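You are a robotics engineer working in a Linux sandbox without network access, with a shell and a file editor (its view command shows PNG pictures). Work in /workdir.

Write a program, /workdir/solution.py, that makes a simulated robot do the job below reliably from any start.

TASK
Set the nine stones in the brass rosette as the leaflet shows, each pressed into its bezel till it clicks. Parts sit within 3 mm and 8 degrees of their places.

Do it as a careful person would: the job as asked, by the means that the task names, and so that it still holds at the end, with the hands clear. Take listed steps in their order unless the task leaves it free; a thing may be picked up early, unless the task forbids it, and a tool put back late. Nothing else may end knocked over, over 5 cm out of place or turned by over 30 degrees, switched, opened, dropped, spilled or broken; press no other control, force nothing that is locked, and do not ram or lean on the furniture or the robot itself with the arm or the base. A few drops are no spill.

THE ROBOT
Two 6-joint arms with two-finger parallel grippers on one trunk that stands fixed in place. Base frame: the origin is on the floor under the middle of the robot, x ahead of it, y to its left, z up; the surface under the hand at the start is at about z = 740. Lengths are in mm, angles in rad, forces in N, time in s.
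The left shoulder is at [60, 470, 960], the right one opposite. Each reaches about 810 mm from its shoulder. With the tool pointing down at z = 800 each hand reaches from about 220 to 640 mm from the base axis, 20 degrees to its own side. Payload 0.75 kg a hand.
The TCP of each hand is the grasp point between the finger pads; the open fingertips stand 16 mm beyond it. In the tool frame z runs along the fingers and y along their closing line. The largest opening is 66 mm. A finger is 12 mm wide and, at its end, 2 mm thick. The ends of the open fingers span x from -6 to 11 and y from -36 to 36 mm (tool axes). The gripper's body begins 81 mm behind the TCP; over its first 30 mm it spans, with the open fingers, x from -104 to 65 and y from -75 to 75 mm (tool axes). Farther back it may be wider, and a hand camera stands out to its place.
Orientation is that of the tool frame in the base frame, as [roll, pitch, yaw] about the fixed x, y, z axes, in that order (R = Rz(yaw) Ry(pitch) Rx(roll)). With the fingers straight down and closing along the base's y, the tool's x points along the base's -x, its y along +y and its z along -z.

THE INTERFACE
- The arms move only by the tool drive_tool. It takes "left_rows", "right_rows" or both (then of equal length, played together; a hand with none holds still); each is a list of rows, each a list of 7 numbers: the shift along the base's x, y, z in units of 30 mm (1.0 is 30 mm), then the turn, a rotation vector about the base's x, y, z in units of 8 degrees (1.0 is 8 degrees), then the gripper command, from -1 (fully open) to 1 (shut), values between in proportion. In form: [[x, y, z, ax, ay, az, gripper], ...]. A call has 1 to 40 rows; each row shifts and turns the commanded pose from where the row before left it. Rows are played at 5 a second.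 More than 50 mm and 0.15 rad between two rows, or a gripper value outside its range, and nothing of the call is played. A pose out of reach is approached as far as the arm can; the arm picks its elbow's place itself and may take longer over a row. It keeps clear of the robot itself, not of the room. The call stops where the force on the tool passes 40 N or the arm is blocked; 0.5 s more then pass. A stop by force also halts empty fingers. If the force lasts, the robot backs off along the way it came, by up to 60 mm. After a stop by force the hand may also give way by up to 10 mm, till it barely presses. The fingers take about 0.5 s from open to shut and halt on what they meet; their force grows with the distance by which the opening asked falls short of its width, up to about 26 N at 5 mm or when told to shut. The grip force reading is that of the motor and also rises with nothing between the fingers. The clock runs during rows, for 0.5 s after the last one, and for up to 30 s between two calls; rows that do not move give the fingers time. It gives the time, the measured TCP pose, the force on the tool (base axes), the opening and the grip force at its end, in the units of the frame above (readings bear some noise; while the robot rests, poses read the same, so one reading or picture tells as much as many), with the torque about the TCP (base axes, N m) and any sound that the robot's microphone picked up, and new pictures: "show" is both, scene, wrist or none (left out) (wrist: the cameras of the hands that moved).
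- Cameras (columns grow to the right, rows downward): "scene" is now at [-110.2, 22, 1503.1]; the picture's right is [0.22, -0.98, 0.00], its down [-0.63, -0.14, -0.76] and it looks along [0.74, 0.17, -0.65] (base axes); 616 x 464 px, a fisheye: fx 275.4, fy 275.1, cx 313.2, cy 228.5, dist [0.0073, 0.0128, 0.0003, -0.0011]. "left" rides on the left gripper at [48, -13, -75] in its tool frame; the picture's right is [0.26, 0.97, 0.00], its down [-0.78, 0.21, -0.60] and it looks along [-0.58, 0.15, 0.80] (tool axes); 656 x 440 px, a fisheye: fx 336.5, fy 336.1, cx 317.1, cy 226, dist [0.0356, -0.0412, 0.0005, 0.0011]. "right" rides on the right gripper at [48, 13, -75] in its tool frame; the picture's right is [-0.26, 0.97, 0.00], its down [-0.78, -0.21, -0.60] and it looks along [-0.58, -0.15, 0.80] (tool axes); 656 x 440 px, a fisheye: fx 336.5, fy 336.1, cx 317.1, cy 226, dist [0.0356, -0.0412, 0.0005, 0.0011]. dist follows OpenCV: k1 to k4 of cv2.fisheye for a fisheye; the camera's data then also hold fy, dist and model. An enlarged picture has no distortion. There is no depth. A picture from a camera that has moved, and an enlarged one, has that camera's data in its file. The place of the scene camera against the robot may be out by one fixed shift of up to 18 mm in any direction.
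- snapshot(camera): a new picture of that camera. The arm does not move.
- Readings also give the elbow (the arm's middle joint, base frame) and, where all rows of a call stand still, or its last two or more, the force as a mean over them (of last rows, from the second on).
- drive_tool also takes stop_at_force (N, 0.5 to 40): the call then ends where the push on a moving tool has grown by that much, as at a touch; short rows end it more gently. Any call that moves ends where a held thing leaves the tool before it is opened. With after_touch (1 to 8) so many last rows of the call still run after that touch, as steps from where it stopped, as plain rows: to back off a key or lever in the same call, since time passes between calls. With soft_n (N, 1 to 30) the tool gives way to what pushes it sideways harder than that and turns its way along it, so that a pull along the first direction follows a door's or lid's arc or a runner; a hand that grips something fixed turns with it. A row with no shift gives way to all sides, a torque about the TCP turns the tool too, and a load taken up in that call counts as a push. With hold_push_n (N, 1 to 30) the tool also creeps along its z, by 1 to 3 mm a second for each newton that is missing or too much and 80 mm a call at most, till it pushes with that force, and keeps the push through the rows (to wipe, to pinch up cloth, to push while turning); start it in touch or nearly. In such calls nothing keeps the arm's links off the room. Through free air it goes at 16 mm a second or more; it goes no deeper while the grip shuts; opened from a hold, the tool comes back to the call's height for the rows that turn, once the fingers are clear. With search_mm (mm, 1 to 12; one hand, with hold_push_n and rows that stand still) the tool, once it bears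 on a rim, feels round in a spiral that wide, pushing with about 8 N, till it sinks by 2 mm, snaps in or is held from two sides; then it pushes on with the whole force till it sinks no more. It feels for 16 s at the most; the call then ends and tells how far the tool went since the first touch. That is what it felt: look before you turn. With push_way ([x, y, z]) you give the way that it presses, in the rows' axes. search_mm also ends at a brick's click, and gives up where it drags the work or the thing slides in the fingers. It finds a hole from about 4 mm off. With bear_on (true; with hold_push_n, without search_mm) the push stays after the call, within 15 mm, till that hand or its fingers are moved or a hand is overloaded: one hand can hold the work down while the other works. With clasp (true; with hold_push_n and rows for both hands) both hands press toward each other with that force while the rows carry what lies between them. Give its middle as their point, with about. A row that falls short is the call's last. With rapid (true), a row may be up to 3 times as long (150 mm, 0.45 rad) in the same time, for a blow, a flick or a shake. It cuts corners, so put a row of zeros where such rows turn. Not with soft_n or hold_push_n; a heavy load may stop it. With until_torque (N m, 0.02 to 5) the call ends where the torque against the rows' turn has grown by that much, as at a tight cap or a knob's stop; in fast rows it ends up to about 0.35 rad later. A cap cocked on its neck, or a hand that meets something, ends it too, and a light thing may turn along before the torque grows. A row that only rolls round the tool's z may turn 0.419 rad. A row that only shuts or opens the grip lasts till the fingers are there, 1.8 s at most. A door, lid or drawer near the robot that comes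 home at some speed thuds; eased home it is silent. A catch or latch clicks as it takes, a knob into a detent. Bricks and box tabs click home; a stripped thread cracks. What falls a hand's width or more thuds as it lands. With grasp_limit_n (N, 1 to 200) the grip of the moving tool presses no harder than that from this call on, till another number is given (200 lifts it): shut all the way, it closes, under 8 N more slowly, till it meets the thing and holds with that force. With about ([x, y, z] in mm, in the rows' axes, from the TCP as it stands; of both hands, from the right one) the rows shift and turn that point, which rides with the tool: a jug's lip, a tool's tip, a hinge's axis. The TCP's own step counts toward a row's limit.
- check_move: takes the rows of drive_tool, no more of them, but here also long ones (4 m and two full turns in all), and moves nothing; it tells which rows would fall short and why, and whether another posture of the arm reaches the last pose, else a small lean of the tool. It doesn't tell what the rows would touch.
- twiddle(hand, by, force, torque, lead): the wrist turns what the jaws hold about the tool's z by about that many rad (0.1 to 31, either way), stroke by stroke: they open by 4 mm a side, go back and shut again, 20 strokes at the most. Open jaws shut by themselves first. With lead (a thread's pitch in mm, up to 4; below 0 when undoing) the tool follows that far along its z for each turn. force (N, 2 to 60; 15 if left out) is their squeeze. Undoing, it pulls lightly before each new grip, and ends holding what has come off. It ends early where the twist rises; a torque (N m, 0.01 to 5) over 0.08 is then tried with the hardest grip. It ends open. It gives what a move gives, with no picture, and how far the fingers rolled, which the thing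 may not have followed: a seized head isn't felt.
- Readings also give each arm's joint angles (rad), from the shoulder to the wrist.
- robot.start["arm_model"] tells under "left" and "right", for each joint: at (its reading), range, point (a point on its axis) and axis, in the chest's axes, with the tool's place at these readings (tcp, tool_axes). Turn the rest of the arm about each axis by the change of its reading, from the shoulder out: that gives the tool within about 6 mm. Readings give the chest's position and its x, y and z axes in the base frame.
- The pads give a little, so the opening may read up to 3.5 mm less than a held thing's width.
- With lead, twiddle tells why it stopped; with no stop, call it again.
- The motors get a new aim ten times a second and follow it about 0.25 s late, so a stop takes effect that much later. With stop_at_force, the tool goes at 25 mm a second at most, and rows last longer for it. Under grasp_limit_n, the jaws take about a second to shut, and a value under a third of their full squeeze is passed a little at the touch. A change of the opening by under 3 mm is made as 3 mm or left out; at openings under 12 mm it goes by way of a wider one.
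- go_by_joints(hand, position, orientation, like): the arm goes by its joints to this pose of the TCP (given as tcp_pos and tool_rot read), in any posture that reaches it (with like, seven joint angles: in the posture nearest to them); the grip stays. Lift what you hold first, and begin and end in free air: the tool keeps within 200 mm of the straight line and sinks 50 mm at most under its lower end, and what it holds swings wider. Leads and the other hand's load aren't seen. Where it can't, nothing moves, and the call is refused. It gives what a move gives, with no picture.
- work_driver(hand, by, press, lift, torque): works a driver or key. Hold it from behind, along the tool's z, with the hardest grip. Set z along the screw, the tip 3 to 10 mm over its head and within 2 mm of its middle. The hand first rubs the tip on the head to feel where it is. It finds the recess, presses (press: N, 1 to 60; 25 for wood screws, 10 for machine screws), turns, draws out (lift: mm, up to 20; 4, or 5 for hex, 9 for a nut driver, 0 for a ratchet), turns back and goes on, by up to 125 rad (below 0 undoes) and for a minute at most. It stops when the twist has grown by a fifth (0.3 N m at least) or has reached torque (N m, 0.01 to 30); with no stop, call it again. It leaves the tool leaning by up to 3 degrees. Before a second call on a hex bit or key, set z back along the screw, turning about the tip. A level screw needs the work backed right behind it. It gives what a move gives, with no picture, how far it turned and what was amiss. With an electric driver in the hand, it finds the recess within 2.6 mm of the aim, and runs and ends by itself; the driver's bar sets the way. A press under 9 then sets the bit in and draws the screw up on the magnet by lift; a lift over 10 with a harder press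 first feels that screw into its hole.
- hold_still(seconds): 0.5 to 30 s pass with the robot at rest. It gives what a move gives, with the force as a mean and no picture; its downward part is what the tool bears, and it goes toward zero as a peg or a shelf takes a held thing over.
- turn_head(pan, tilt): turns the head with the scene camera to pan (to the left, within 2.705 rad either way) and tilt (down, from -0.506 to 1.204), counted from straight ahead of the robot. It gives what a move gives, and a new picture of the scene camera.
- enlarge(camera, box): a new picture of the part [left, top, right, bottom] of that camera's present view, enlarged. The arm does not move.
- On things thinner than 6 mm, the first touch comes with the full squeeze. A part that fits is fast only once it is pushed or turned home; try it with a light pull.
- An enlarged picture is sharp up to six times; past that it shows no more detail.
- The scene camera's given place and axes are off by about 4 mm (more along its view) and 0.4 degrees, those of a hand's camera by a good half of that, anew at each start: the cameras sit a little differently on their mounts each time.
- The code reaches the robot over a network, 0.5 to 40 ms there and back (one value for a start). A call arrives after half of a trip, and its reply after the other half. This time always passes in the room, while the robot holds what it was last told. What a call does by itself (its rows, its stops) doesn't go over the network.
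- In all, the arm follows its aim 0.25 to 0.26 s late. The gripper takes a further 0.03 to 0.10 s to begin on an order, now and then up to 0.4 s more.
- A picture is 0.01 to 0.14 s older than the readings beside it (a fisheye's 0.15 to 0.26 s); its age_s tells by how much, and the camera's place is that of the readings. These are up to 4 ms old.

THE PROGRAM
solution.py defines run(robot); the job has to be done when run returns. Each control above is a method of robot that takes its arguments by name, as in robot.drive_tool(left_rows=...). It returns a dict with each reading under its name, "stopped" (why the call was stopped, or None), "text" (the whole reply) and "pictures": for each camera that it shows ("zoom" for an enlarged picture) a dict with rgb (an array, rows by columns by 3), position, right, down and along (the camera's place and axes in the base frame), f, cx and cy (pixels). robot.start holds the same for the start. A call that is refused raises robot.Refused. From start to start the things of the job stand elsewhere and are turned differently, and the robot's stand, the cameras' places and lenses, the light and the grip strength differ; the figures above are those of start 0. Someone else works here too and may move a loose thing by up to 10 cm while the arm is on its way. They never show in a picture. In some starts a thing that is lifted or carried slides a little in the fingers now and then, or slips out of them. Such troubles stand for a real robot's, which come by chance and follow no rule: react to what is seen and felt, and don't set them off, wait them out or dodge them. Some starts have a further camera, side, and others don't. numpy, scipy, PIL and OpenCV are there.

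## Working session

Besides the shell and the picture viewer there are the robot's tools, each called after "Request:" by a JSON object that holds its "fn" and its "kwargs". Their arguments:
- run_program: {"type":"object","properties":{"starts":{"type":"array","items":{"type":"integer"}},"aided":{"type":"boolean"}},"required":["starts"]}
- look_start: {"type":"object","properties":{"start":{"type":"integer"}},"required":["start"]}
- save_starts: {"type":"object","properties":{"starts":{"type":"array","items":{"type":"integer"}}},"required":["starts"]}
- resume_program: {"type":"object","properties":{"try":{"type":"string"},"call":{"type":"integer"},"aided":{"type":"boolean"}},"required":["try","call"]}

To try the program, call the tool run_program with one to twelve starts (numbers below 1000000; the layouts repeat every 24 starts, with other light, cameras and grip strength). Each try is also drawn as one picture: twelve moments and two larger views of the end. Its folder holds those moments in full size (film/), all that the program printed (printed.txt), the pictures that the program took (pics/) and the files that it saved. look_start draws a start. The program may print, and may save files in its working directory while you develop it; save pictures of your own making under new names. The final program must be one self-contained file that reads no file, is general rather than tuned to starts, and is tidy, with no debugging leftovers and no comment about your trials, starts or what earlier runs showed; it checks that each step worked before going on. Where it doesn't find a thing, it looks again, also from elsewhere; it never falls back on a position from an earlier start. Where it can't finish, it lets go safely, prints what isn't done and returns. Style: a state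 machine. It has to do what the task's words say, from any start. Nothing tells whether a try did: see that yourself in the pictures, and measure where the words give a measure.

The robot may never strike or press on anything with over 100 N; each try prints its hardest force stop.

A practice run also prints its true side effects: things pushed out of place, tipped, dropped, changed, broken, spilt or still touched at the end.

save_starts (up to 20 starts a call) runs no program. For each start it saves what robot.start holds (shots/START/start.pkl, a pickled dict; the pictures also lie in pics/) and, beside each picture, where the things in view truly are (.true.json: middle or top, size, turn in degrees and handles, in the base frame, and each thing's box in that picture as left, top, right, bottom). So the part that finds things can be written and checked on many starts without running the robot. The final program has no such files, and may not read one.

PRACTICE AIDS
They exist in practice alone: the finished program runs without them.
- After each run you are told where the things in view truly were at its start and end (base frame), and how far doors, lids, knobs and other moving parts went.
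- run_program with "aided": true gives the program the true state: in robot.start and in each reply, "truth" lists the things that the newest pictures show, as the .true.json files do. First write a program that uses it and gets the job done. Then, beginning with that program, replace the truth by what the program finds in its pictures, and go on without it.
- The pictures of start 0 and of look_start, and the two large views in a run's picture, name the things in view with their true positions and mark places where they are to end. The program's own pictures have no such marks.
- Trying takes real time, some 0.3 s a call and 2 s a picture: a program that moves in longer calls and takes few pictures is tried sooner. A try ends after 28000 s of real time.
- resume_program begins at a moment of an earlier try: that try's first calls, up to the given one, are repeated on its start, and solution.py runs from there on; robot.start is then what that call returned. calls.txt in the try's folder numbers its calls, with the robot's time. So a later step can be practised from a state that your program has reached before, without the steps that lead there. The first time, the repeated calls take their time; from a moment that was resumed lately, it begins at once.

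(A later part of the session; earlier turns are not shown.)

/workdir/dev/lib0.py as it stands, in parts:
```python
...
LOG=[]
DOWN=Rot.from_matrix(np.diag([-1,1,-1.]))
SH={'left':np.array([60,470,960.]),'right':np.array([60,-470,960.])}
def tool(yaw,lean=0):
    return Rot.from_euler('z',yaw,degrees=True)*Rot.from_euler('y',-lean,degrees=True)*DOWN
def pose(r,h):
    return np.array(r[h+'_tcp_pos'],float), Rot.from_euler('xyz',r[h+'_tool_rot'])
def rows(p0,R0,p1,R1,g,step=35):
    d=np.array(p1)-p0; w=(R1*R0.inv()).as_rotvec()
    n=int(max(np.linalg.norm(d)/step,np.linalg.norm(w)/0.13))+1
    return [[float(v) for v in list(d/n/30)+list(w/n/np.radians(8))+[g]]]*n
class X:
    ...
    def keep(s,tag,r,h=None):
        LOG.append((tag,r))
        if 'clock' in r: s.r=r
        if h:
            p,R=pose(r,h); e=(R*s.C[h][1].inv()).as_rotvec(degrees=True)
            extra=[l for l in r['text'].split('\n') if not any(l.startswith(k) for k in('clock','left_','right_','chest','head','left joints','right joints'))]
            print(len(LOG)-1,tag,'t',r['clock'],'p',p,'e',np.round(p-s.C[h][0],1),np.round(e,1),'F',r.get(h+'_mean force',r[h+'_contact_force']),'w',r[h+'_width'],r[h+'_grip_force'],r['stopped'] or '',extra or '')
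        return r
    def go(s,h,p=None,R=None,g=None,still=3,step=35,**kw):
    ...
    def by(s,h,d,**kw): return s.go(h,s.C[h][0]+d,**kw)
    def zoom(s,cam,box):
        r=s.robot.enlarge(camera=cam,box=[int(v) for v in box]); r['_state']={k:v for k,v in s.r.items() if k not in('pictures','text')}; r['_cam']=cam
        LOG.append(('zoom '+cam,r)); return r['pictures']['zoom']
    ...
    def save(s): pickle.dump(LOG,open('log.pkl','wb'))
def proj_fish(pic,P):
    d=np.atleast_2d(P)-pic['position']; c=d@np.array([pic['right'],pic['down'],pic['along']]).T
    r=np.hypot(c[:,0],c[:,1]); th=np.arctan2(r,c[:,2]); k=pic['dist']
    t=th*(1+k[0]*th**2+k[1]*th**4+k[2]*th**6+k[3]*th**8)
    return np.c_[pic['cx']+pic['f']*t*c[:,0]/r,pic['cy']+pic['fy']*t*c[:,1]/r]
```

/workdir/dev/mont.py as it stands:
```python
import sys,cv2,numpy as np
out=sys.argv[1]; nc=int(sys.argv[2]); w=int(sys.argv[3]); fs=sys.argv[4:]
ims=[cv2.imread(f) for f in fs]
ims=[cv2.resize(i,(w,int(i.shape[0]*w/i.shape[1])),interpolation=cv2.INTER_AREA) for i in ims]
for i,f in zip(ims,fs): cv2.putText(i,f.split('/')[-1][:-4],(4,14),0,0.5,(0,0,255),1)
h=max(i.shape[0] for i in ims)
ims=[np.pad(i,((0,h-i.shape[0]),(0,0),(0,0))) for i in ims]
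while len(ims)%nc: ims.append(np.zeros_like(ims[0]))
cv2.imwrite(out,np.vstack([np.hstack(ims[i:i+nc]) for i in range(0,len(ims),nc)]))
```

View /workdir/pics/a.png

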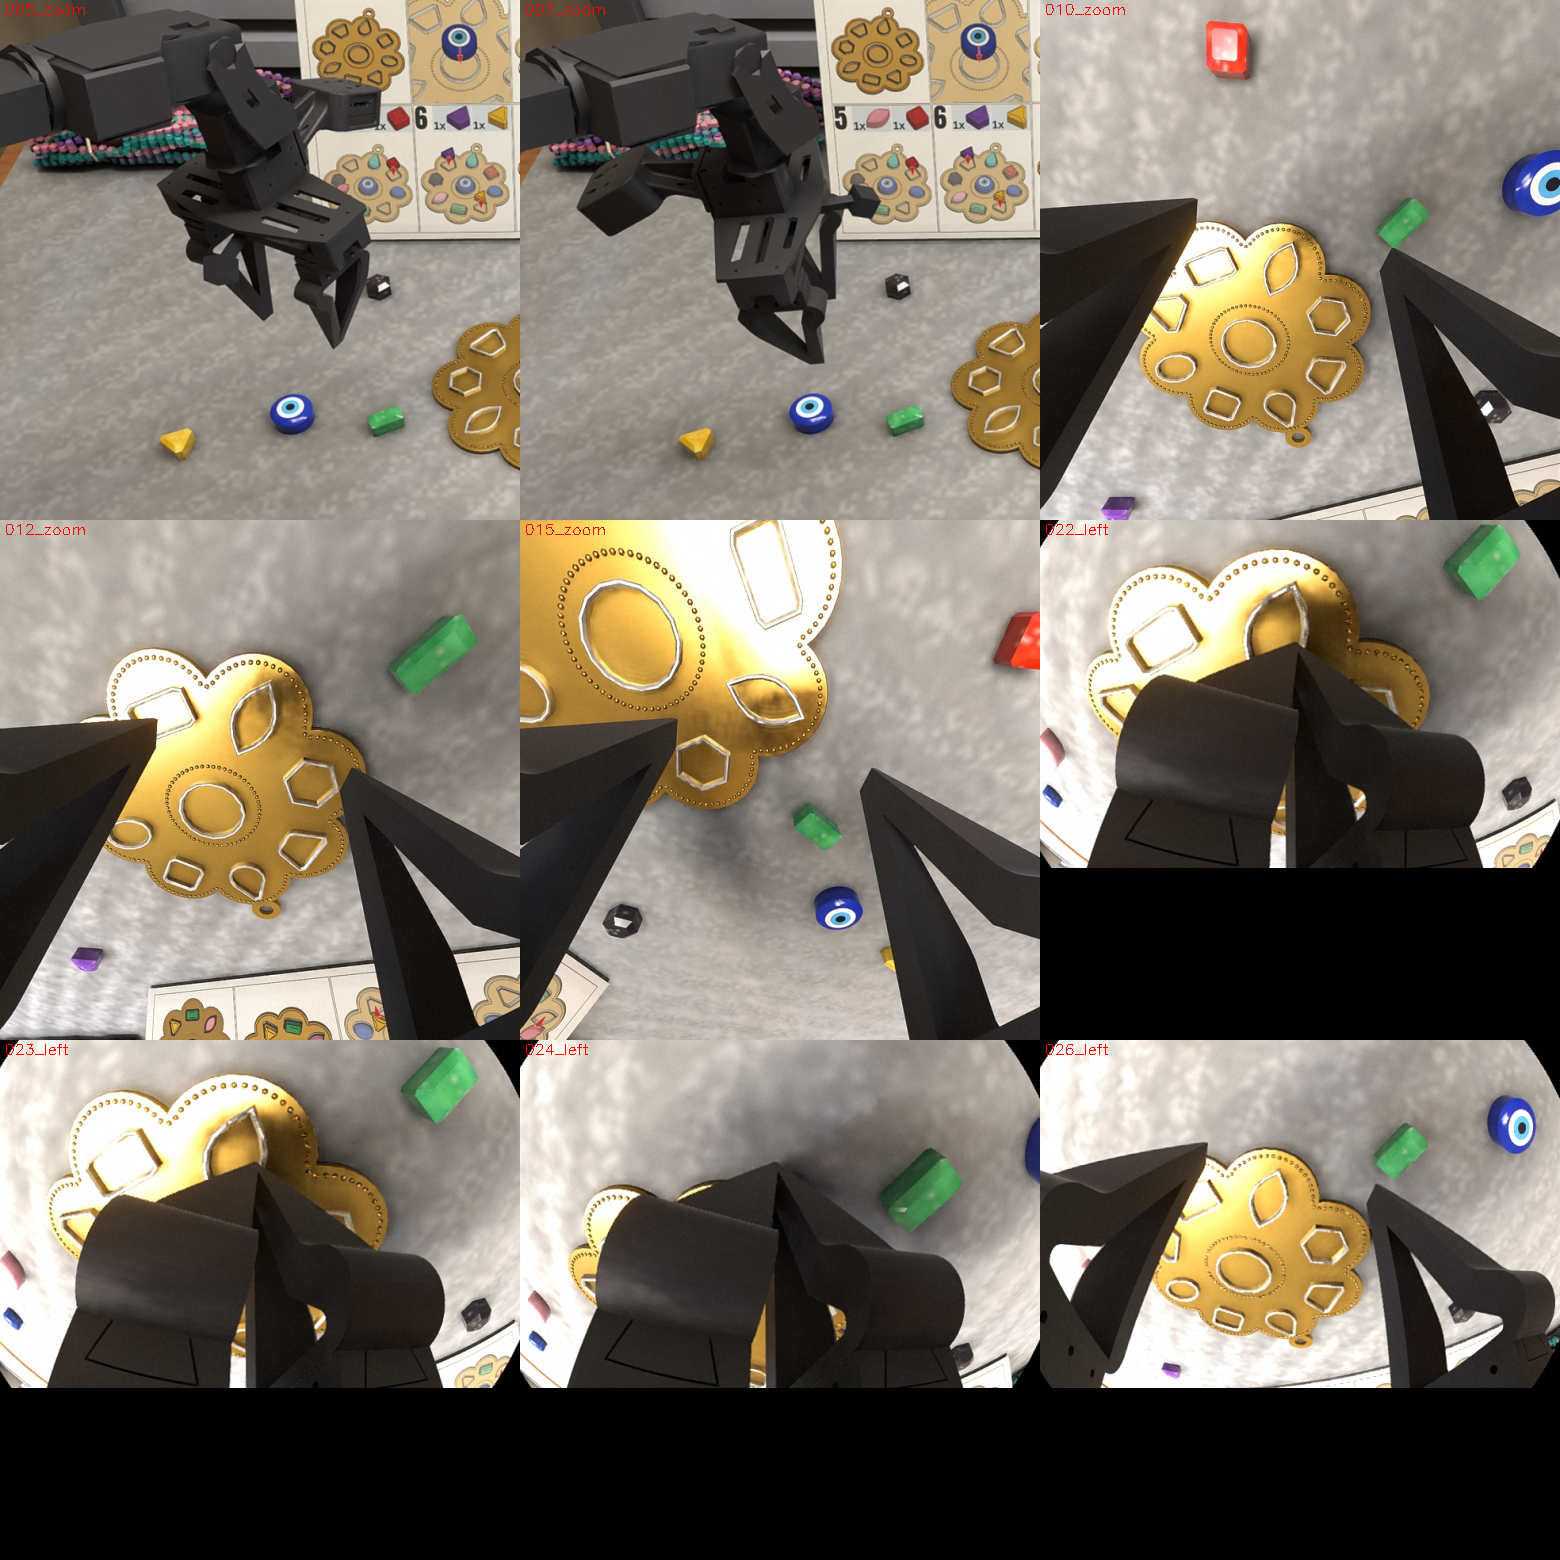

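```bash
cd /workdir; cat >> dev/lib0.py <<'EOF'
SG={'left':-1,'right':1}
def _rz(a): c,s=np.cos(a),np.sin(a); return np.array([[c,-s,0],[s,c,0],[0,0,1]])
def _ry(a): c,s=np.cos(a),np.sin(a); return np.array([[c,0,s],[0,1,0],[-s,0,c]])
L1,A1,L2,L3=np.hypot(59.55,300),np.arctan2(59.55,300),300.,199.8
def fk(h,q):
    s=SG[h]; A=_rz(s*q[0]); B=A@_ry(q[1]+q[2]); R=B@_rz(s*q[3])@_ry(q[4])@_rz(s*q[5])
    return SH[h]+L1*(A@_ry(q[1]+A1))[:,2]+L2*B[:,2]+L3*R[:,2],R
def ik(h,p,R):
    s=SG[h]; w=p-L3*R[:,2]-SH[h]; r=np.hypot(w[0],w[1]); d=np.linalg.norm(w)
    c=(d*d-L1*L1-L2*L2)/(2*L1*L2)
    if abs(c)>1: return None
    b=np.arccos(c); up=np.arctan2(r,w[2])-np.arctan2(L2*np.sin(b),L1+L2*np.cos(b))
    q0=s*np.arctan2(w[1],w[0]); q1=up-A1; q2=b+A1
    M=(_rz(s*q0)@_ry(q1+q2)).T@R
    return np.array([q0,q1,q2,s*np.arctan2(M[1,2],M[0,2]),np.arccos(M[2,2]),s*np.arctan2(M[2,1],-M[2,0])])
def joints(r,h): return np.delete(r[h+'_joint angles'],2)
EOF
python3 - <<'EOF'
import sys; sys.path.insert(0,'dev')
from lib0 import *
np.set_printoptions(precision=4,suppress=True,linewidth=160)
for run in ('003','004'):
  for tag,r in pickle.load(open(f'runs/{run}_start0/log.pkl','rb')):
    if 'clock' in r:
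        h='right' if 'right' in tag else 'left'
        q=joints(r,h); p,R=fk(h,q); pm,Rm=pose(r,h); qi=ik(h,pm,Rm.as_matrix())
        print(h,np.round(p-pm,1),np.round((Rot.from_matrix(R)*Rm.inv()).as_rotvec()*1000,1),None if qi is None else np.round((qi-q)*1000,1))
EOF
```

```text
left [-0.3  0.3 -0.1] [-0.4  2.2 -1. ] [ 0.8  0.5 -1.  -1.8 -0.8  2.1]
left [-0.1  0.1  0. ] [-0.2  0.1  0.2] [ 0.8  0.2 -0.1 -0.3 -0.2  0.6]
right [-0.  -0.3  0.1] [ 1.  -0.6 -0.5] [ 2.   0.7 -0.3 -1.   0.1  1.7]
left [-0.1  0.1 -0.1] [-0.2  0.1  0.2] [ 0.8  0.1 -0.4 -0.3  0.2  0.6]
left [ 0.2  0.6 -0.9] [1.5 1.2 1. ] [  0.8   4.7 -12.1   0.8   5.   -2.3]
left [0.2 0.1 0.2] [ 0.1 -0.1  0.9] [ 0.3 -0.3  1.4  0.1 -1.1 -0.6]
left [ 0.   0.2 -0.3] [ 1.3  0.2 -0.9] [-0.  -4.5  8.3  0.8 -4.8  1. ]
left [ 0.2 -0.5  0.7] [-1.7 -1.2 -1.2] [-0.2 -0.6  3.6 -0.4 -1.   1. ]
left [-0.4 -0.6  0.3] [-2.1 -0.6 -1.2] [-0.8  4.6 -8.1 -1.1  5.5  0.4]
left [-0.4 -0.5  0.2] [-0.8  0.7 -1.2] [-0.7 -0.2  1.1 -1.  -0.9  0.5]
left [-0.1  0.1 -0.2] [-0.   0.8 -0.9] [ 0.4 -0.3 -0.1 -0.4 -0.3  1.5]
left [0.4 0.3 0.4] [-1.7 -0.3 -0.1] [ 1.6  1.2 -0.4 -1.4  0.6  2.5]
left [-0.1  0.   0.1] [ 0.8 -1.1 -3.1] [-0.6  0.9 -0.8  1.5  0.7  1.4]
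left [-0.3  0.3 -0.1] [-0.4  2.2 -1. ] [ 0.8  0.5 -1.  -1.8 -0.8  2.1]
right [-0.3  0.3 -0.1] [0.5 0.4 0.5] [-0.7  0.6 -1.  -0.6 -0.  -0.1]
left [0.1 0.1 0.4] [-0.2  0.3  0.7] [ 0.4  0.1  1.2 -0.3 -1.4 -0.2]
left [0.1 0.1 0.4] [-0.2  0.3  0.7] [ 0.4  0.1  1.2 -0.3 -1.4 -0.2]
left [-0.2  0.2 -0.4] [-0.5  0.9  0.1] [ 0.6  0.3 -1.8 -1.   1.2  0.7]
left [-0.1  0.2  0.1] [0.7 0.1 0.4] [ 0.1  0.6 -0.9  0.3 -0.3 -0.3]
left [0.9 0.1 0.6] [-1.1 -1.8 -0.7] [ 1.1 -0.3  2.6  0.4 -0.3  1.6]
left [ 0.2  0.3 -0.4] [-0.6  1.8  1.2] [ 1.2 -1.2  0.9 -1.7 -0.5  0.6]
left [0.2 0.3 0.3] [-0.3 -0.5 -0.6] [ 0.6  1.1 -1.   0.2  0.5  1.1]
left [ 0.   0.5 -0.7] [-0.1  1.1  1.6] [ 1.  -0.1 -2.3 -0.9  1.7 -0.3]
left [-0.2  0.3 -0.4] [0.2 0.4 0.6] [ 0.1  1.  -3.4 -0.2  2.1 -0.4]
left [0.3 0.2 0.7] [-0.4 -0.5  0.6] [ 0.5  1.4 -0.3  0.  -0.4 -0.1]
left [ 0.3  0.4 -0.6] [ 0.6  1.3 -0.4] [ 1.  -2.   1.8 -0.4 -1.1  1.6]
left [-0.2  0.3 -0.1] [1.4 0.5 0.4] [-0.1  0.1 -0.8  0.7 -0.6 -0.8]
left [ 0.1 -0.2  0.3] [-0.3 -0.6 -1.6] [-0.3  0.3  0.5  0.3 -0.1  1.1]
```

```bash
cd /workdir; cat dev/lib0.py > solution.py; cat >> solution.py <<'EOF'
def run(robot):
    x=X(robot); T={t['name']:t for t in robot.start['truth']}
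    x.go('right',[300,-450,1000],DOWN)
    h='left'
    x.go(h,[380,120,850],tool(-40))
    q0=ik(h,x.C[h][0],x.C[h][1].as_matrix()); d=np.array([.003,.003,.003,.008,.005,.008])
    D=[]
    for t in list(range(0,13))+list(range(11,-13,-1))+list(range(-11,5))+[4,4,4,10,10,0,0,-10,-10,0,0]:
        p,R=fk(h,q0+t*d)
        r=robot.drive_tool(left_rows=rows(*x.C[h],p,Rot.from_matrix(R),-1)); x.C[h]=(p,Rot.from_matrix(R))
        pm,Rm=pose(r,h); D.append((t,r['clock'],q0+t*d,ik(h,pm,Rm.as_matrix()),joints(r,h),r['left_contact_force'],r['left_moment']))
    pickle.dump(D,open('D.pkl','wb'))
    def views(h,name,c,yaws):
        c=np.array(c,float)
        for yaw,lean,hh in yaws:
            R=tool(yaw,lean); M=R.as_matrix()
            p=c+M[:,2]*(-hh)+M[:,0]*(-0.62*(hh-5))
            x.go(h,[p[0],p[1],860],R,still=0)
            r=x.go(h,p,R,show='wrist'); u=proj_fish(r['pictures'][h],c)[0]
            x.zoom(h,[u[0]-100,max(0,u[1]-100),u[0]+100,max(0,u[1]-100)+200]); LOG[-1][1]['_name']=name
            x.by(h,[0,0,860-p[2]],still=0)
    def c(n): return [t['centre'] for k,t in T.items() if n in k][0]
    for n in('triangle','eye','oblong','square'):
        views('left',n,c(n),[(-40,28,45),(30,-25,55)] if n!='square' else [(-50,28,45),(-50,-15,55)])
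    views('left','hexagon',c('hexagon'),[(-25,28,45),(-25,10,65)])
    x.go('left',[300,450,950],DOWN)
    x.go('right',[400,-250,900],tool(45))
    for n in('oval','drop','marquise'):
        views('right',n,c(n),[(40,28,45),(50,-20,55)])
    views('right','trapeze',c('trapeze'),[(27,28,45),(27,12,65)])
    x.save()
EOF
```

```text
(no output)
```

Request:
{"fn": "run_program", "kwargs": {"starts": [0], "aided": true}}

```text
start 0: the program ran to its end; ended at 144 s after 140 calls; force stops 0; side effects: none; picture: runs/005_start0/film.png
truly, at the start (base frame, mm): turquoise drop stone middle [378.0, -89.0, 748.0], turned -37.0 degrees; carnelian square stone middle [335.0, 108.0, 749.0], turned 18.0 degrees; lapis oval stone middle [510.0, -261.0, 749.0], turned 2.0 degrees; citrine triangle stone middle [434.0, 354.0, 749.0], turned 7.0 degrees; jade oblong stone middle [462.0, 173.0, 749.0], turned -63.0 degrees; rose quartz marquise stone middle [460.0, -131.0, 749.0], turned 110.0 degrees; onyx hexagon stone middle [635.0, 203.0, 749.0], turned 42.0 degrees; amethyst trapeze stone middle [642.0, -170.0, 748.0], turned 26.0 degrees; glass eye cabochon middle [470.0, 259.0, 749.0], turned 70.0 degrees; brass rosette middle [520.0, 40.0, 745.0], turned -90.0 degrees
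truly, at the end (base frame, mm): turquoise drop stone middle [378.0, -89.0, 748.0], turned -37.0 degrees; carnelian square stone middle [335.0, 108.0, 749.0], turned 18.0 degrees; lapis oval stone middle [510.0, -261.0, 749.0], turned 2.0 degrees; citrine triangle stone middle [434.0, 354.0, 749.0], turned 7.0 degrees; jade oblong stone middle [462.0, 173.0, 749.0], turned -63.0 degrees; onyx hexagon stone middle [635.0, 203.0, 749.0], turned 42.0 degrees; amethyst trapeze stone middle [642.0, -170.0, 748.0], turned 26.0 degrees; glass eye cabochon middle [470.0, 259.0, 749.0], turned 70.0 degrees; brass rosette middle [520.0, 40.0, 745.0], turned -90.0 degrees; wall charm leaflet middle [808.0, 71.0, 873.0], turned -89.0 degrees; strand bale middle [890.0, -390.0, 775.0], turned -92.0 degrees
8] F [-4.3, -4.3, -0.2] w 66.0 0.1  
58 go right t 128.0 p [403.2 -57.  791.4] e [-5.6 -4.7  2.3] [ 2.6 -1.3 -1.1] F [1.3, 1.83, 1.07] w 66.0 0.1  
60 go right t 129.4 p [403.2 -57.4 858.5] e [-5.6 -5.1 -1.5] [ 2.2 -0.9 -0.8] F [-3.2, -5.0, -0.2] w 66.0 0.1  
61 go right t 131.4 p [ 455.  -135.3  851.7] e [-5.6 -4.8 -8.3] [ 1.5 -0.2  0.1] F [3.0, 3.4, -1.4] w 66.0 0.0  
62 go right t 132.9 p [ 455.3 -134.6  806.1] e [-5.3 -4.1  5.7] [ 2.7 -1.4 -0. ] F [0.82, 0.54, 1.35] w 66.0 0.0  
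64 go right t 133.9 p [ 450.9 -137.9  847.1] e [ -9.7  -7.4 -12.9] [1.5 0.2 0.2] F [0.1, -0.3, -3.5] w 66.0 0.1  
65 go right t 135.9 p [ 481.4 -104.9  858.4] e [ -9.4 -10.6  -1.6] [ 6.7 -5.2 -2.5] F [-5.3, -3.4, 0.7] w 66.0 0.1  ['right hand out of reach, approached as far as the arm can: row 7 (row 7: joint 2 at its end (1 is at the shoulder); short by 6.0 mm and 0.122 rad)']
66 go right t 136.7 p [ 482.7 -103.7  860.1] e [-8.1 -9.4 70. ] [ 7.  -5.5 -2.2] F [-1.5, -0.4, 0.5] w 66.0 0.0  ['right hand out of reach, approached as far as the arm can: row 1 (row 1: joint 2 at its end (1 is at the shoulder); short by 33.0 mm and 0.07 rad)']
68 go right t 137.4 p [ 480.2 -105.3  859.4] e [ -2.5  -1.6 -70.6] [-0.7  0.8 -0. ] F [0.6, 1.5, -1.6] w 66.0 0.0  ['right hand out of reach, approached as far as the arm can: row 1 (row 1: the arm is stretched; short by 25.0 mm and 0.0 rad)']
69 go right t 139.4 p [ 639.9 -171.7  849.1] e [ -2.8  -2.  -10.9] [-0.9  0.7 -0. ] F [8.0, 4.5, -1.5] w 66.0 0.2  
70 go right t 140.9 p [ 642.8 -169.6  809.1] e [0.1 0.1 9.7] [ 0.2 -1.   0. ] F [0.99, 0.79, 1.27] w 66.0 0.1  
72 go right t 141.9 p [ 637.6 -171.1  845.5] e [ -5.1  -1.4 -14.5] [-0.8  0.9 -0.1] F [0.3, 0.0, -1.7] w 66.0 0.1  
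73 go right t 142.8 p [ 649.8 -163.1  862.2] e [-12.6  -3.5   2.2] [ 3.2 -6.6  0.3] F [-1.7, -2.0, 1.2] w 66.0 0.0  ['right hand out of reach, approached as far as the arm can: row 2 (row 2: joint 2 at its end (1 is at the shoulder); short by 3.0 mm and 0.035 rad)']
74 go right t 143.6 p [ 650.2 -162.6  863.4] e [-12.2  -3.   44.1] [ 3.2 -6.7  0.3] F [-3.6, -0.3, 0.3] w 66.0 0.1  ['right hand out of reach, approached as far as the arm can: row 1 (row 1: joint 2 at its end (1 is at the shoulder); short by 21.0 mm and 0.052 rad)']
76 go right t 144.3 p [ 646.  -165.   855.3] e [ -4.2  -2.4 -48.8] [-0.7  1.3 -0. ] F [7.0, 3.4, -1.1] w 66.0 0.1  ['right hand out of reach, approached as far as the arm can: row 1 (row 1: the arm is stretched; short by 11.0 mm and 0.0 rad)']
```

```bash
cd /workdir; python3 - <<'EOF'
import pickle,numpy as np
np.set_printoptions(precision=1,suppress=True,linewidth=160)
D=pickle.load(open('runs/005_start0/D.pkl','rb'))
q0=D[0][2]
for i,(t,c,qc,qm,qj,F,M) in enumerate(D):
    if i%2==0 or i>50: print('%3d %5.1f'%(t,c),(qm-q0)*1000,'err',(qc-qm)*1000,F)
EOF
python3 dev/mont.py pics/a.png 5 320 $(ls runs/005_start0/pics/*zoom.png)
```

```text
  0   6.4 [ -9.3  -2.5   7.1  16.4   2.6 -11.1] err [  9.3   2.5  -7.1 -16.4  -2.6  11.1] [-3.1, 2.8, 0.7]
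  2   7.9 [-1.8  1.4  8.  26.5 10.5  2. ] err [  7.8   4.6  -2.  -10.5  -0.5  14. ] [1.1, -0.1, 1.0]
  4   9.4 [ 5.9  1.7 12.2 43.8 18.3 16.3] err [  6.1  10.3  -0.2 -11.8   1.7  15.7] [-0.2, 0.4, 0.7]
  6  10.8 [12.1  4.6 25.1 54.9 23.5 35.9] err [ 5.9 13.4 -7.1 -6.9  6.5 12.1] [-0.7, 0.4, 1.3]
  8  12.5 [16.2 12.7 25.6 74.8 35.9 53. ] err [  7.8  11.3  -1.6 -10.8   4.1  11. ] [-0.7, 0.0, 0.7]
 10  14.0 [24.4 16.5 35.8 87.4 45.  71.1] err [ 5.6 13.5 -5.8 -7.4  5.   8.9] [0.1, 0.1, 2.2]
 12  15.4 [ 32.3  23.9  47.2 100.9  53.3  87.4] err [  3.7  12.1 -11.2  -4.9   6.7   8.6] [0.7, -0.3, 0.6]
 10  16.9 [27.7 23.3 44.7 95.7 51.8 78. ] err [  2.3   6.7 -14.7 -15.7  -1.8   2. ] [-1.6, 2.8, 0.3]
  8  18.4 [22.1 23.3 40.1 76.5 36.7 60.6] err [  1.9   0.7 -16.1 -12.5   3.3   3.4] [0.3, -0.1, -0.7]
  6  19.9 [15.3 25.4 34.6 63.6 29.1 43. ] err [  2.7  -7.4 -16.6 -15.6   0.9   5. ] [0.1, -1.5, -2.7]
  4  21.3 [ 9.2 23.  27.7 49.8 20.9 23.8] err [  2.8 -11.  -15.7 -17.8  -0.9   8.2] [-0.3, 1.1, -2.3]
  2  22.9 [ 6.  23.6 14.8 29.9 19.3 12.3] err [ -0.  -17.6  -8.8 -13.9  -9.3   3.7] [1.1, -0.5, -2.6]
  0  24.4 [ -5.8  17.5  13.1  20.5   5.5 -13.5] err [  5.8 -17.5 -13.1 -20.5  -5.5  13.5] [1.2, 0.0, -2.8]
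 -2  26.0 [ -9.3  16.3  -1.2  -0.1  -1.  -24.7] err [  3.3 -22.3  -4.8 -15.9  -9.    8.7] [1.4, -1.3, -2.3]
 -4  27.5 [-16.6   7.9  -6.7 -11.  -14.3 -42.9] err [  4.6 -19.9  -5.3 -21.   -5.7  10.9] [1.8, -1.6, -2.7]
 -6  29.0 [-20.5   3.8  -9.2 -32.2 -22.8 -55.7] err [  2.5 -21.8  -8.8 -15.8  -7.2   7.7] [0.3, -0.1, -1.5]
 -8  30.4 [-27.6  -4.2 -16.5 -44.2 -35.5 -74.7] err [  3.6 -19.8  -7.5 -19.8  -4.5  10.7] [1.6, -2.7, -2.3]
-10  31.9 [-34.7  -8.8 -20.6 -58.8 -42.5 -94.4] err [  4.7 -21.2  -9.4 -21.2  -7.5  14.4] [0.6, -0.6, -1.7]
-12  33.4 [ -39.9  -12.9  -30.6  -74.9  -48.4 -111.2] err [  3.9 -23.1  -5.4 -21.1 -11.6  15.2] [2.0, -0.5, -1.9]
-10  34.9 [-36.6 -16.  -30.2 -66.7 -46.5 -94.1] err [  6.6 -14.    0.2 -13.3  -3.5  14.1] [1.9, -0.7, -1.4]
 -8  36.3 [-33.6 -16.9 -27.9 -48.5 -35.8 -85.6] err [  9.6  -7.1   3.9 -15.5  -4.2  21.6] [2.1, -2.2, 0.0]
 -6  37.8 [-25.  -17.2 -12.1 -33.  -32.  -62.7] err [  7.   -0.8  -5.9 -15.    2.   14.7] [2.8, -0.6, -0.7]
 -4  39.3 [-20.4 -16.2  -7.5 -19.3 -20.1 -44.8] err [  8.4   4.2  -4.5 -12.7   0.1  12.8] [-0.7, 0.9, -0.4]
 -2  40.7 [-15.1 -16.   -1.2  -9.2  -8.  -26.4] err [ 9.1 10.  -4.8 -6.8 -2.  10.4] [2.0, -0.5, 1.4]
  0  42.2 [ -7.  -14.8   6.7   7.2  -1.8 -11.7] err [ 7.  14.8 -6.7 -7.2  1.8 11.7] [-0.4, 2.3, 0.8]
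  2  43.7 [-2.9 -6.8 11.2 29.8  8.   1.4] err [  8.9  12.8  -5.2 -13.8   2.   14.6] [0.1, 0.2, 0.6]
  3  44.4 [ 0.9 -5.9 12.5 34.9 15.  10.1] err [  8.1  14.9  -3.5 -10.9  -0.   13.9] [0.1, -0.9, 1.2]
  4  45.1 [ 4.  -2.9 19.9 42.1 17.4 19.1] err [  8.   14.9  -7.9 -10.1   2.6  12.9] [-0.8, 0.9, 1.3]
  4  45.9 [ 4.  -2.  19.2 42.5 19.2 19.1] err [  8.   14.   -7.2 -10.5   0.8  12.9] [-1.0, 0.7, 1.3]
  4  46.6 [ 4.  -2.  19.2 42.5 19.2 19.1] err [  8.   14.   -7.2 -10.5   0.8  12.9] [-1.0, 1.0, 1.4]
  4  47.4 [ 4.  -2.  19.2 42.5 19.2 19.1] err [  8.   14.   -7.2 -10.5   0.8  12.9] [-0.2, 1.3, 0.6]
 10  48.1 [25.2 16.8 30.  84.5 52.4 66.6] err [ 4.8 13.2  0.  -4.5 -2.4 13.4] [0.7, 1.0, 1.6]
 10  48.8 [24.4 17.  30.2 87.3 53.4 66.8] err [ 5.6 13.  -0.2 -7.3 -3.4 13.2] [-0.4, -0.4, 1.7]
  0  49.8 [ -6.5  13.3  21.4  17.2   1.7 -10.8] err [  6.5 -13.3 -21.4 -17.2  -1.7  10.8] [1.1, -0.8, -3.0]
  0  50.5 [ -5.7  13.3  19.7  14.6   0.6 -10.8] err [  5.7 -13.3 -19.7 -14.6  -0.6  10.8] [1.4, -1.7, -1.8]
-10  51.4 [-35.7 -12.5 -18.6 -56.5 -39.7 -93.6] err [  5.7 -17.5 -11.4 -23.5 -10.3  13.6] [-0.1, -1.4, -2.2]
-10  52.2 [-36.  -12.6 -18.7 -58.7 -40.6 -94.8] err [  6.  -17.4 -11.3 -21.3  -9.4  14.8] [0.2, -1.2, -1.9]
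  0  53.1 [ -6.4 -12.8  12.2  10.9  -7.6 -18.8] err [  6.4  12.8 -12.2 -10.9   7.6  18.8] [0.4, -0.6, 0.9]
  0  53.8 [ -5.8 -13.   13.3  11.1  -6.5 -14.4] err [  5.8  13.  -13.3 -11.1   6.5  14.4] [0.6, -0.7, 1.0]
```

View /workdir/pics/a.png

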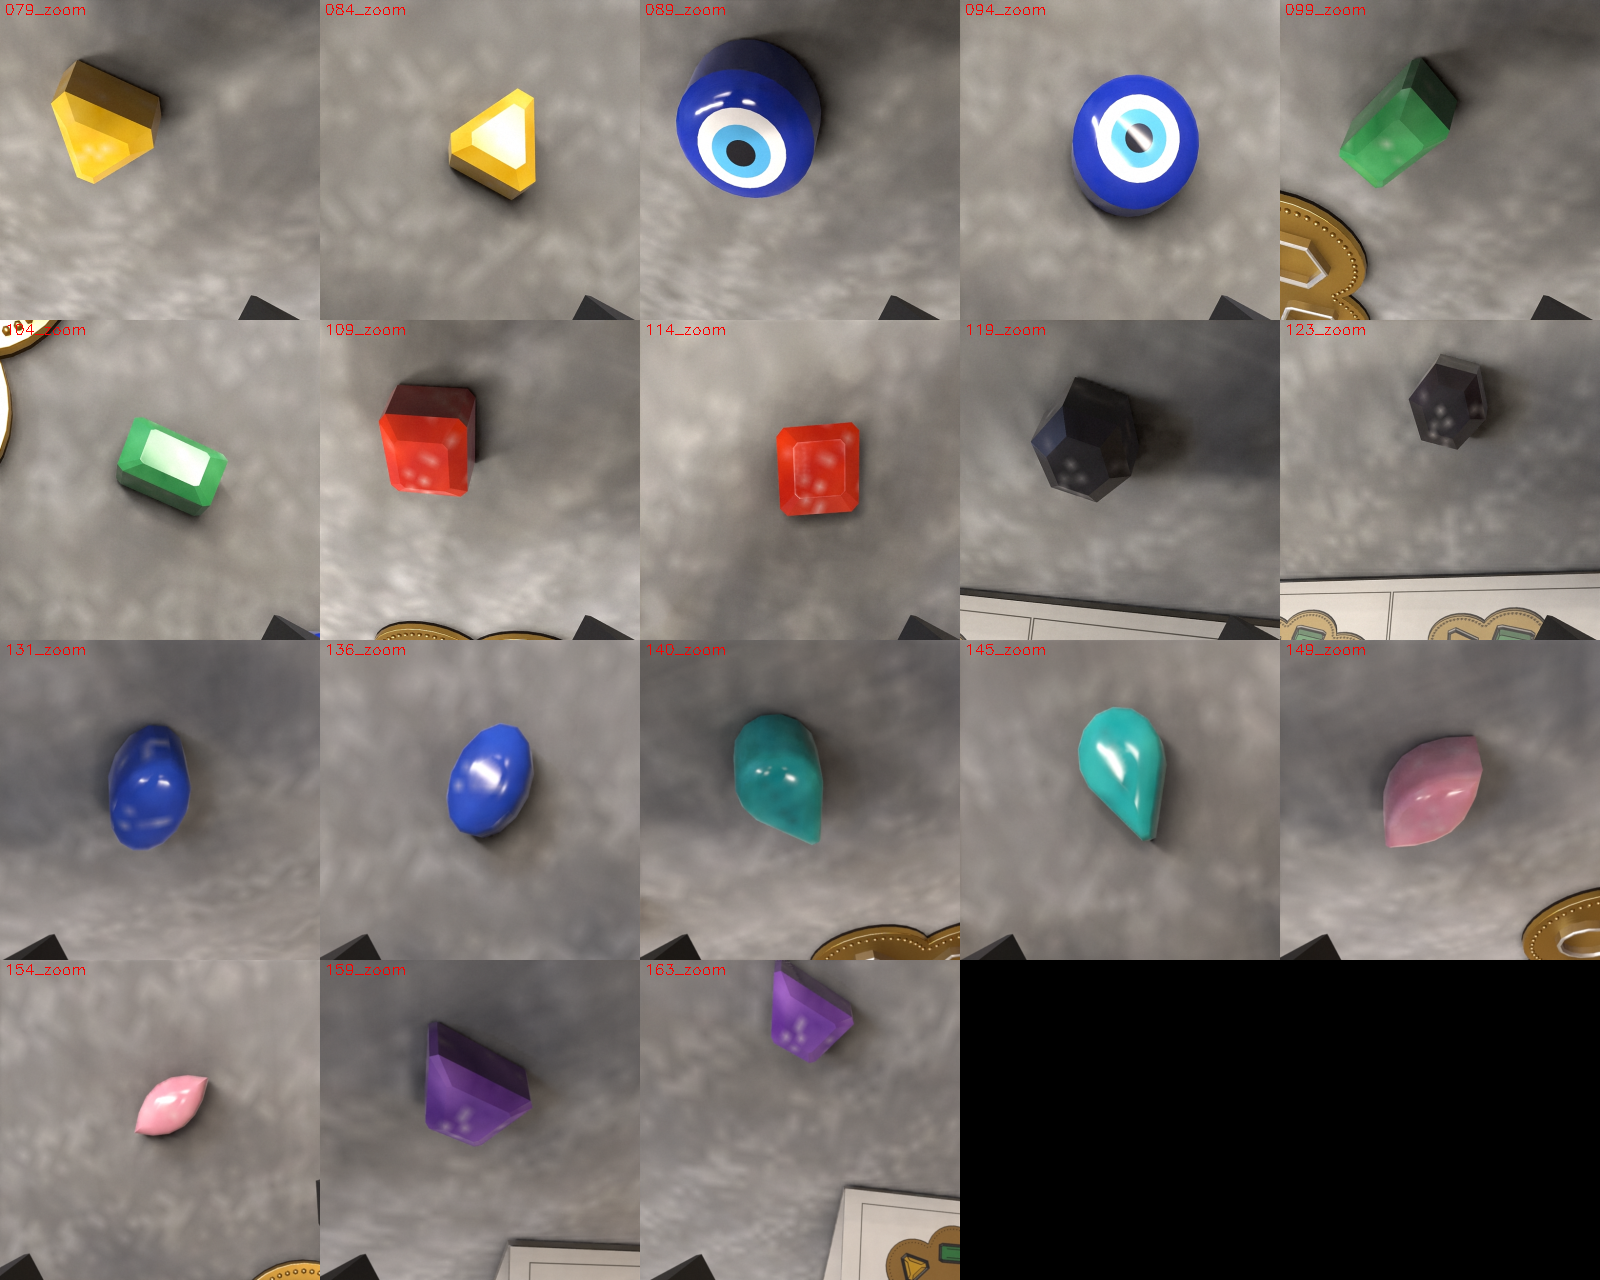

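```bash
cd /workdir; python3 - <<'EOF'
import sys; sys.path.insert(0,'dev')
from lib0 import *
np.set_printoptions(precision=1,suppress=True,linewidth=160)
D=pickle.load(open('runs/005_start0/D.pkl','rb'))
q0=D[0][2]
for i,(t,c,qc,qm,qj,F,M) in enumerate(D[:38]):
    print('%3d'%(t),'dq',(qj-D[max(i-1,0)][4])*1000,(qm-D[max(i-1,0)][3])*1000,'perr',fk('left',qm)[0]-fk('left',qc)[0])
EOF
```

```text
  0 dq [0. 0. 0. 0. 0. 0.] [0. 0. 0. 0. 0. 0.] perr [-0.7  2.9 -0.7]
  1 dq [5. 3. 0. 1. 4. 4.] [6.7 2.2 2.5 0.8 0.2 4.4] perr [-0.2  1.7 -0.2]
  2 dq [ 2.  0.  0.  9.  7. 10.] [ 0.8  1.6 -1.5  9.3  7.7  8.8] perr [1.2 1.4 1.7]
  3 dq [ 2.  0.  1. 11.  0.  4.] [ 3.8 -1.   3.   8.5 -0.3  7. ] perr [ 1.9 -0.1  3.5]
  4 dq [ 5.  2.  2.  7.  7. 10.] [3.9 1.3 1.1 8.9 8.2 7.2] perr [ 1.6 -0.7  4.8]
  5 dq [2. 2. 7. 5. 0. 9.] [ 1.5  0.8  6.8  5.5  0.3 10.1] perr [2.4 0.2 4.8]
  6 dq [ 3.  2.  5.  7.  5. 11.] [4.8 2.1 6.  5.5 4.9 9.5] perr [1.5 0.6 4.4]
  7 dq [4. 5. 0. 7. 8. 8.] [ 2.2  6.4 -0.7  7.4  8.8 11.3] perr [1.9 0.7 3.8]
  8 dq [ 1.  2.  0. 12.  6.  9.] [ 1.8  1.7  1.2 12.5  3.6  5.8] perr [ 2.4 -0.3  4.8]
  9 dq [4. 3. 7. 7. 3. 9.] [ 4.4  2.9  6.5  5.7  4.2 10.1] perr [1.6 0.3 3.9]
 10 dq [5. 0. 4. 5. 5. 8.] [3.8 0.9 3.6 6.9 4.9 8.1] perr [1.5 0.2 4.7]
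 11 dq [4. 7. 3. 7. 2. 9.] [ 5.   5.8  1.9  6.   4.7 10.5] perr [ 1.1 -0.2  3.6]
 12 dq [3. 0. 9. 7. 4. 9.] [3.  1.5 9.4 7.5 3.5 5.8] perr [0.  1.2 2.7]
 11 dq [0. 0. 2. 0. 0. 0.] [-0.2  0.   2.   0.3 -1.  -0.4] perr [-4.   1.6  0.4]
 10 dq [ -5.   0.  -4.  -5.   0. -12.] [-4.4 -0.6 -4.5 -5.5 -0.4 -9. ] perr [-4.3  2.2 -0.2]
  9 dq [ -2.   0.  -5. -12.  -2.  -7.] [ -1.3   0.6  -4.6 -13.5  -1.9  -7.8] perr [-4.5  2.7 -1.5]
  8 dq [ -3.   0.  -2.  -7. -12.  -9.] [ -4.4  -0.6   0.1  -5.7 -13.2  -9.6] perr [-4.2  2.7 -3.5]
  7 dq [-4.  0.  0. -7. -9. -9.] [-4.5  0.5 -1.2 -6.8 -8.8 -9. ] perr [-4.   3.2 -5.6]
  6 dq [-3.  2. -1. -7.  0. -7.] [-2.2  1.6 -4.4 -6.2  1.2 -8.5] perr [-5.4  3.8 -7.3]
  5 dq [ -2.   0.  -9.  -7.  -2. -12.] [ -3.2  -1.6  -5.8  -6.8  -2.3 -10.3] perr [-5.3  3.5 -7.3]
  4 dq [-3.  0. -2. -7. -3. -9.] [-2.8 -0.8 -1.1 -7.  -5.8 -8.9] perr [-6.   3.8 -8.9]
  3 dq [-2.  0. -2. -9. -4. -7.] [-1.1  1.  -3.8 -9.4 -0.6 -7. ] perr [ -7.2   4.2 -10.6]
  2 dq [ -2.   0. -10. -10.   0.  -5.] [ -2.1  -0.5  -9.1 -10.4  -1.   -4.5] perr [ -6.5   3.5 -10.3]
  1 dq [ -2.  -7.   0.  -9. -14.  -9.] [ -2.5  -6.2  -0.3  -8.5 -13.4 -10. ] perr [-5.8  2.5 -9.7]
  0 dq [-10.   0.   0.   0.  -1. -17.] [ -9.2   0.1  -1.4  -1.   -0.4 -15.8] perr [ -5.8   4.9 -11.6]
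 -1 dq [  0.   0. -11. -12.  -2.  -5.] [ -0.2   0.7 -11.5 -12.1  -1.   -4.8] perr [ -5.1   3.3 -11.2]
 -2 dq [-4. -2. -5. -9. -4. -6.] [-3.3 -1.9 -2.9 -8.5 -5.5 -6.4] perr [ -4.9   3.5 -11.9]
 -3 dq [-1.  0. -5. -9. -1. -8.] [-2.6 -0.8 -5.7 -9.  -1.7 -7.5] perr [ -4.9   3.4 -12.3]
 -4 dq [ -6.  -7.   0.  -1. -11. -11.] [ -4.7  -7.6   0.2  -1.9 -11.6 -10.7] perr [ -4.5   2.7 -11.1]
 -5 dq [-1. -2.  0. -7. -5. -7.] [-2.5 -1.  -1.1 -5.9 -2.6 -8.7] perr [ -5.9   3.2 -12.7]
 -6 dq [ -2.  -3.  -2. -14.  -5.  -3.] [ -1.4  -3.   -1.3 -15.3  -5.9  -4.1] perr [ -5.7   3.8 -13.2]
 -7 dq [ -5.  -7.   0.  -2.  -9. -12.] [ -5.1  -7.1  -1.1  -1.9  -9.1 -11. ] perr [ -5.3   3.2 -11.9]
 -8 dq [ -2.   0.  -8. -11.  -2.  -9.] [ -2.   -0.9  -6.3 -10.1  -3.7  -8. ] perr [ -4.9   2.7 -12.1]
 -9 dq [-4. -4.  0. -5. -9. -7.] [-2.9 -1.2 -2.2 -4.2 -4.8 -8.7] perr [ -5.7   2.5 -13.3]
-10 dq [ -3.  -1.  -4.  -9.   0. -12.] [ -4.2  -3.4  -1.8 -10.4  -2.1 -11. ] perr [ -5.6   3.9 -13.6]
-11 dq [ -4.  -4.  -5.  -8.   0. -11.] [-4.2 -3.2 -4.3 -7.  -2.  -9.7] perr [ -5.4   4.3 -13.3]
-12 dq [-1. -2. -4. -7. -7. -7.] [-1.  -0.9 -5.7 -9.2 -3.9 -7.2] perr [ -5.5   3.3 -13.7]
-11 dq [-2. -1.  0.  0. -1.  7.] [-0.6 -3.5  1.3  1.5 -3.4  5.8] perr [-1.6  3.4 -9.6]
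```

```bash
cd /workdir; python3 - <<'EOF'
import cv2,numpy as np,pickle
L=pickle.load(open('runs/003_start0/log.pkl','rb'))
a=L[10][1]['pictures']['zoom']['rgb'][:,:,::-1]
p=L[5][1]['pictures']['zoom']
def rect(p,z,c,s=4,half=112):
    g=np.arange(-half*s,half*s)/s
    X,Y=np.meshgrid(g,-g)
    P=np.stack([c[0]+Y,c[1]-X,np.full_like(X,z)],-1)-p['position']
    w=P@p['along']; u=p['cx']+p['f']*(P@p['right'])/w; v=p['cy']+p['f']*(P@p['down'])/w
    return cv2.remap(p['rgb'][:,:,::-1],u.astype('f'),v.astype('f'),cv2.INTER_CUBIC)
r=rect(p,750,(520,40),half=125,s=3.5)
b=cv2.resize(a[60:460,130:440],None,fx=875/400,fy=875/400,interpolation=cv2.INTER_CUBIC)
cv2.imwrite('pics/a.png',np.hstack([r,b[:875]]))
EOF
```

```text
(no output)
```

View /workdir/pics/a.png

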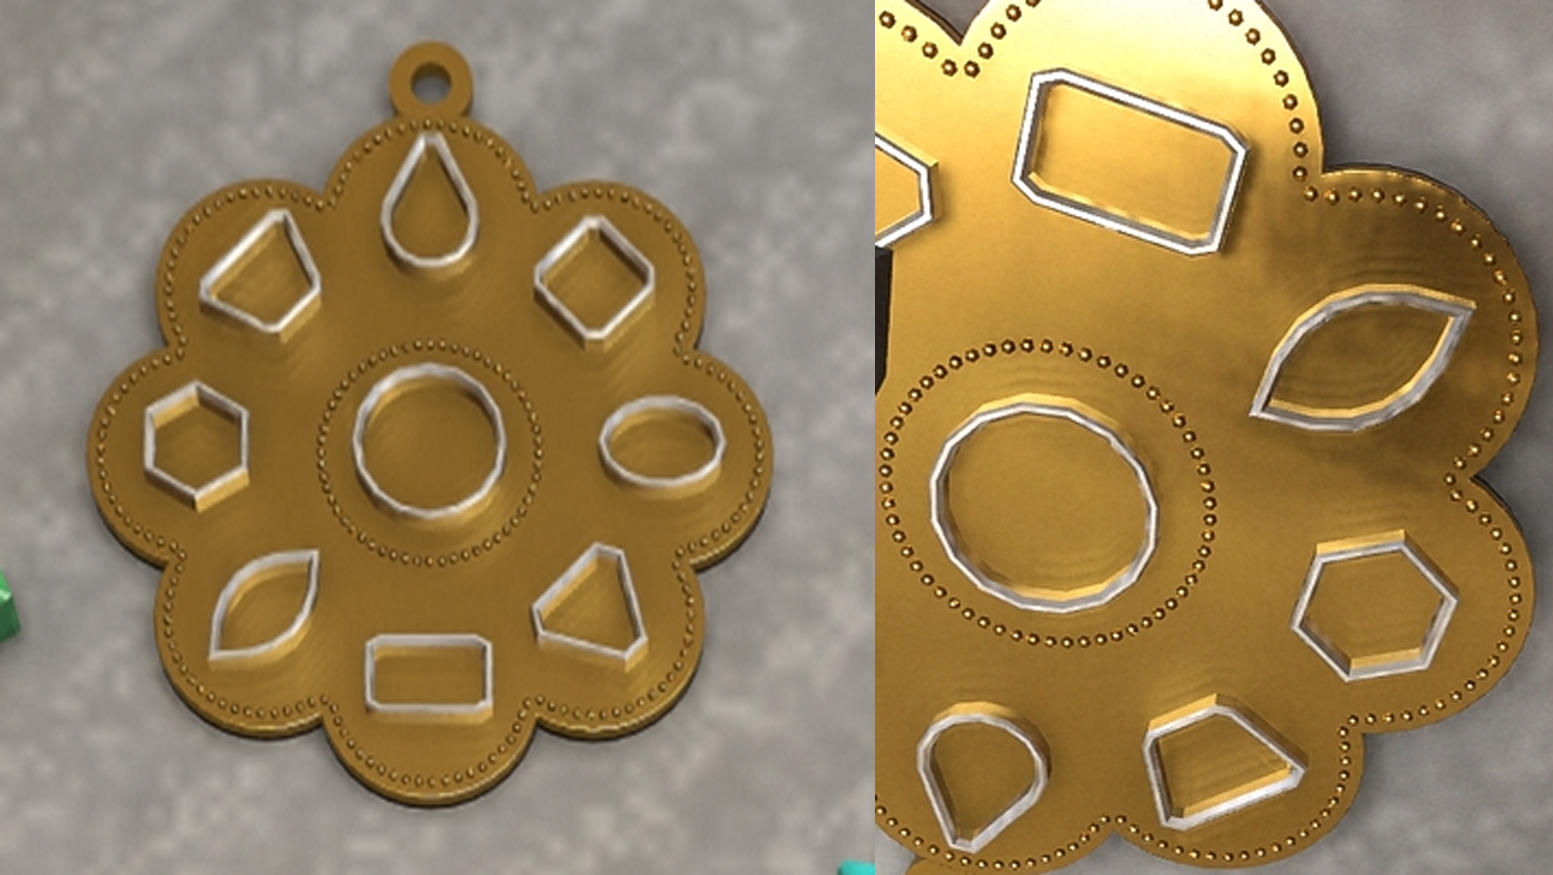

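```bash
cd /workdir; cat >> dev/lib0.py <<'EOF'
LIM=np.array([[-3,3],[-1.8,1.19],[0.33,3.05],[-3,3],[-1.8,2.17],[-3.0,3.0]])
def ok(h,p,R):
    q=ik(h,np.array(p,float),R.as_matrix())
    return q is not None and np.all(q>LIM[:,0]) and np.all(q<LIM[:,1])
def goj(x,h,p,R,**kw):
    q0=ik(h,x.C[h][0],x.C[h][1].as_matrix()); q1=ik(h,np.array(p,float),R.as_matrix())
    n=int(np.abs(q1-q0).max()/0.9)+1
    for i in range(1,n):
        pp,RR=fk(h,q0+(q1-q0)*i/n); pp=x.C[h][0]+(p-x.C[h][0])/(n-i+1)
        x.robot.drive_tool(**{h+'_rows':rows(*x.C[h],pp,Rot.from_matrix(RR),x.g[h])}); x.C[h]=(pp,Rot.from_matrix(RR))
    return x.go(h,p,R,**kw)
EOF
cat dev/lib0.py > solution.py; cat >> solution.py <<'EOF'
def run(robot):
    x=X(robot); T={t['name']:t for t in robot.start['truth']}
    c=np.array(T['brass rosette']['centre'])-[10,0,0]
    x.go('right',[300,-450,1000],DOWN); x.go('left',[300,450,1000],DOWN)
    r=x.keep('head',robot.turn_head(pan=0,tilt=0.9)); sc=r['pictures']['scene']; u=proj_fish(sc,c)[0]
    x.zoom('scene',[u[0]-50,u[1]-50,u[0]+50,u[1]+50])
    x.zoom('scene',[u[0]-130,u[1]-130,u[0]+130,u[1]+130])
    rng=np.random.default_rng(1)
    for h,N in(('right',26),('left',6)):
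        rad=np.degrees(np.arctan2(*(c-SH[h])[1::-1])); P=[]
        while len(P)<N:
            yaw=rad+rng.uniform(-170,170); lean=rng.choice([0,0,0,-20,20,30]); R=tool(yaw,lean); M=R.as_matrix()
            aim=c+np.r_[rng.uniform(-45,45,2),0]; dist=rng.uniform(130,220)
            cam=aim-dist*(M@[-0.42,0,0.9]); p=cam-M@[48,0,-75]
            if p[2]>800 and p[2]<900 and ok(h,p,R): P.append((ik(h,p,M)[5],p,R))
        P.sort(key=lambda a:a[0])
        x.go(h,[400,SH[h][1]*0.4,900],DOWN)
        for _,p,R in P:
            goj(x,h,p,R)
            x.zoom(h,[150,0,490,340])
        goj(x,h,np.array([400,SH[h][1]*0.4,900]),DOWN); x.go(h,[300,SH[h][1],1000],DOWN)
    x.save()
EOF
sed -i 's/^            print(len(LOG)-1,tag/            if VERB or r["stopped"] or extra: print(len(LOG)-1,tag/; s/^LOG=\[\]/LOG=[]; VERB=False/' solution.py dev/lib0.py
```

```text
(no output)
```

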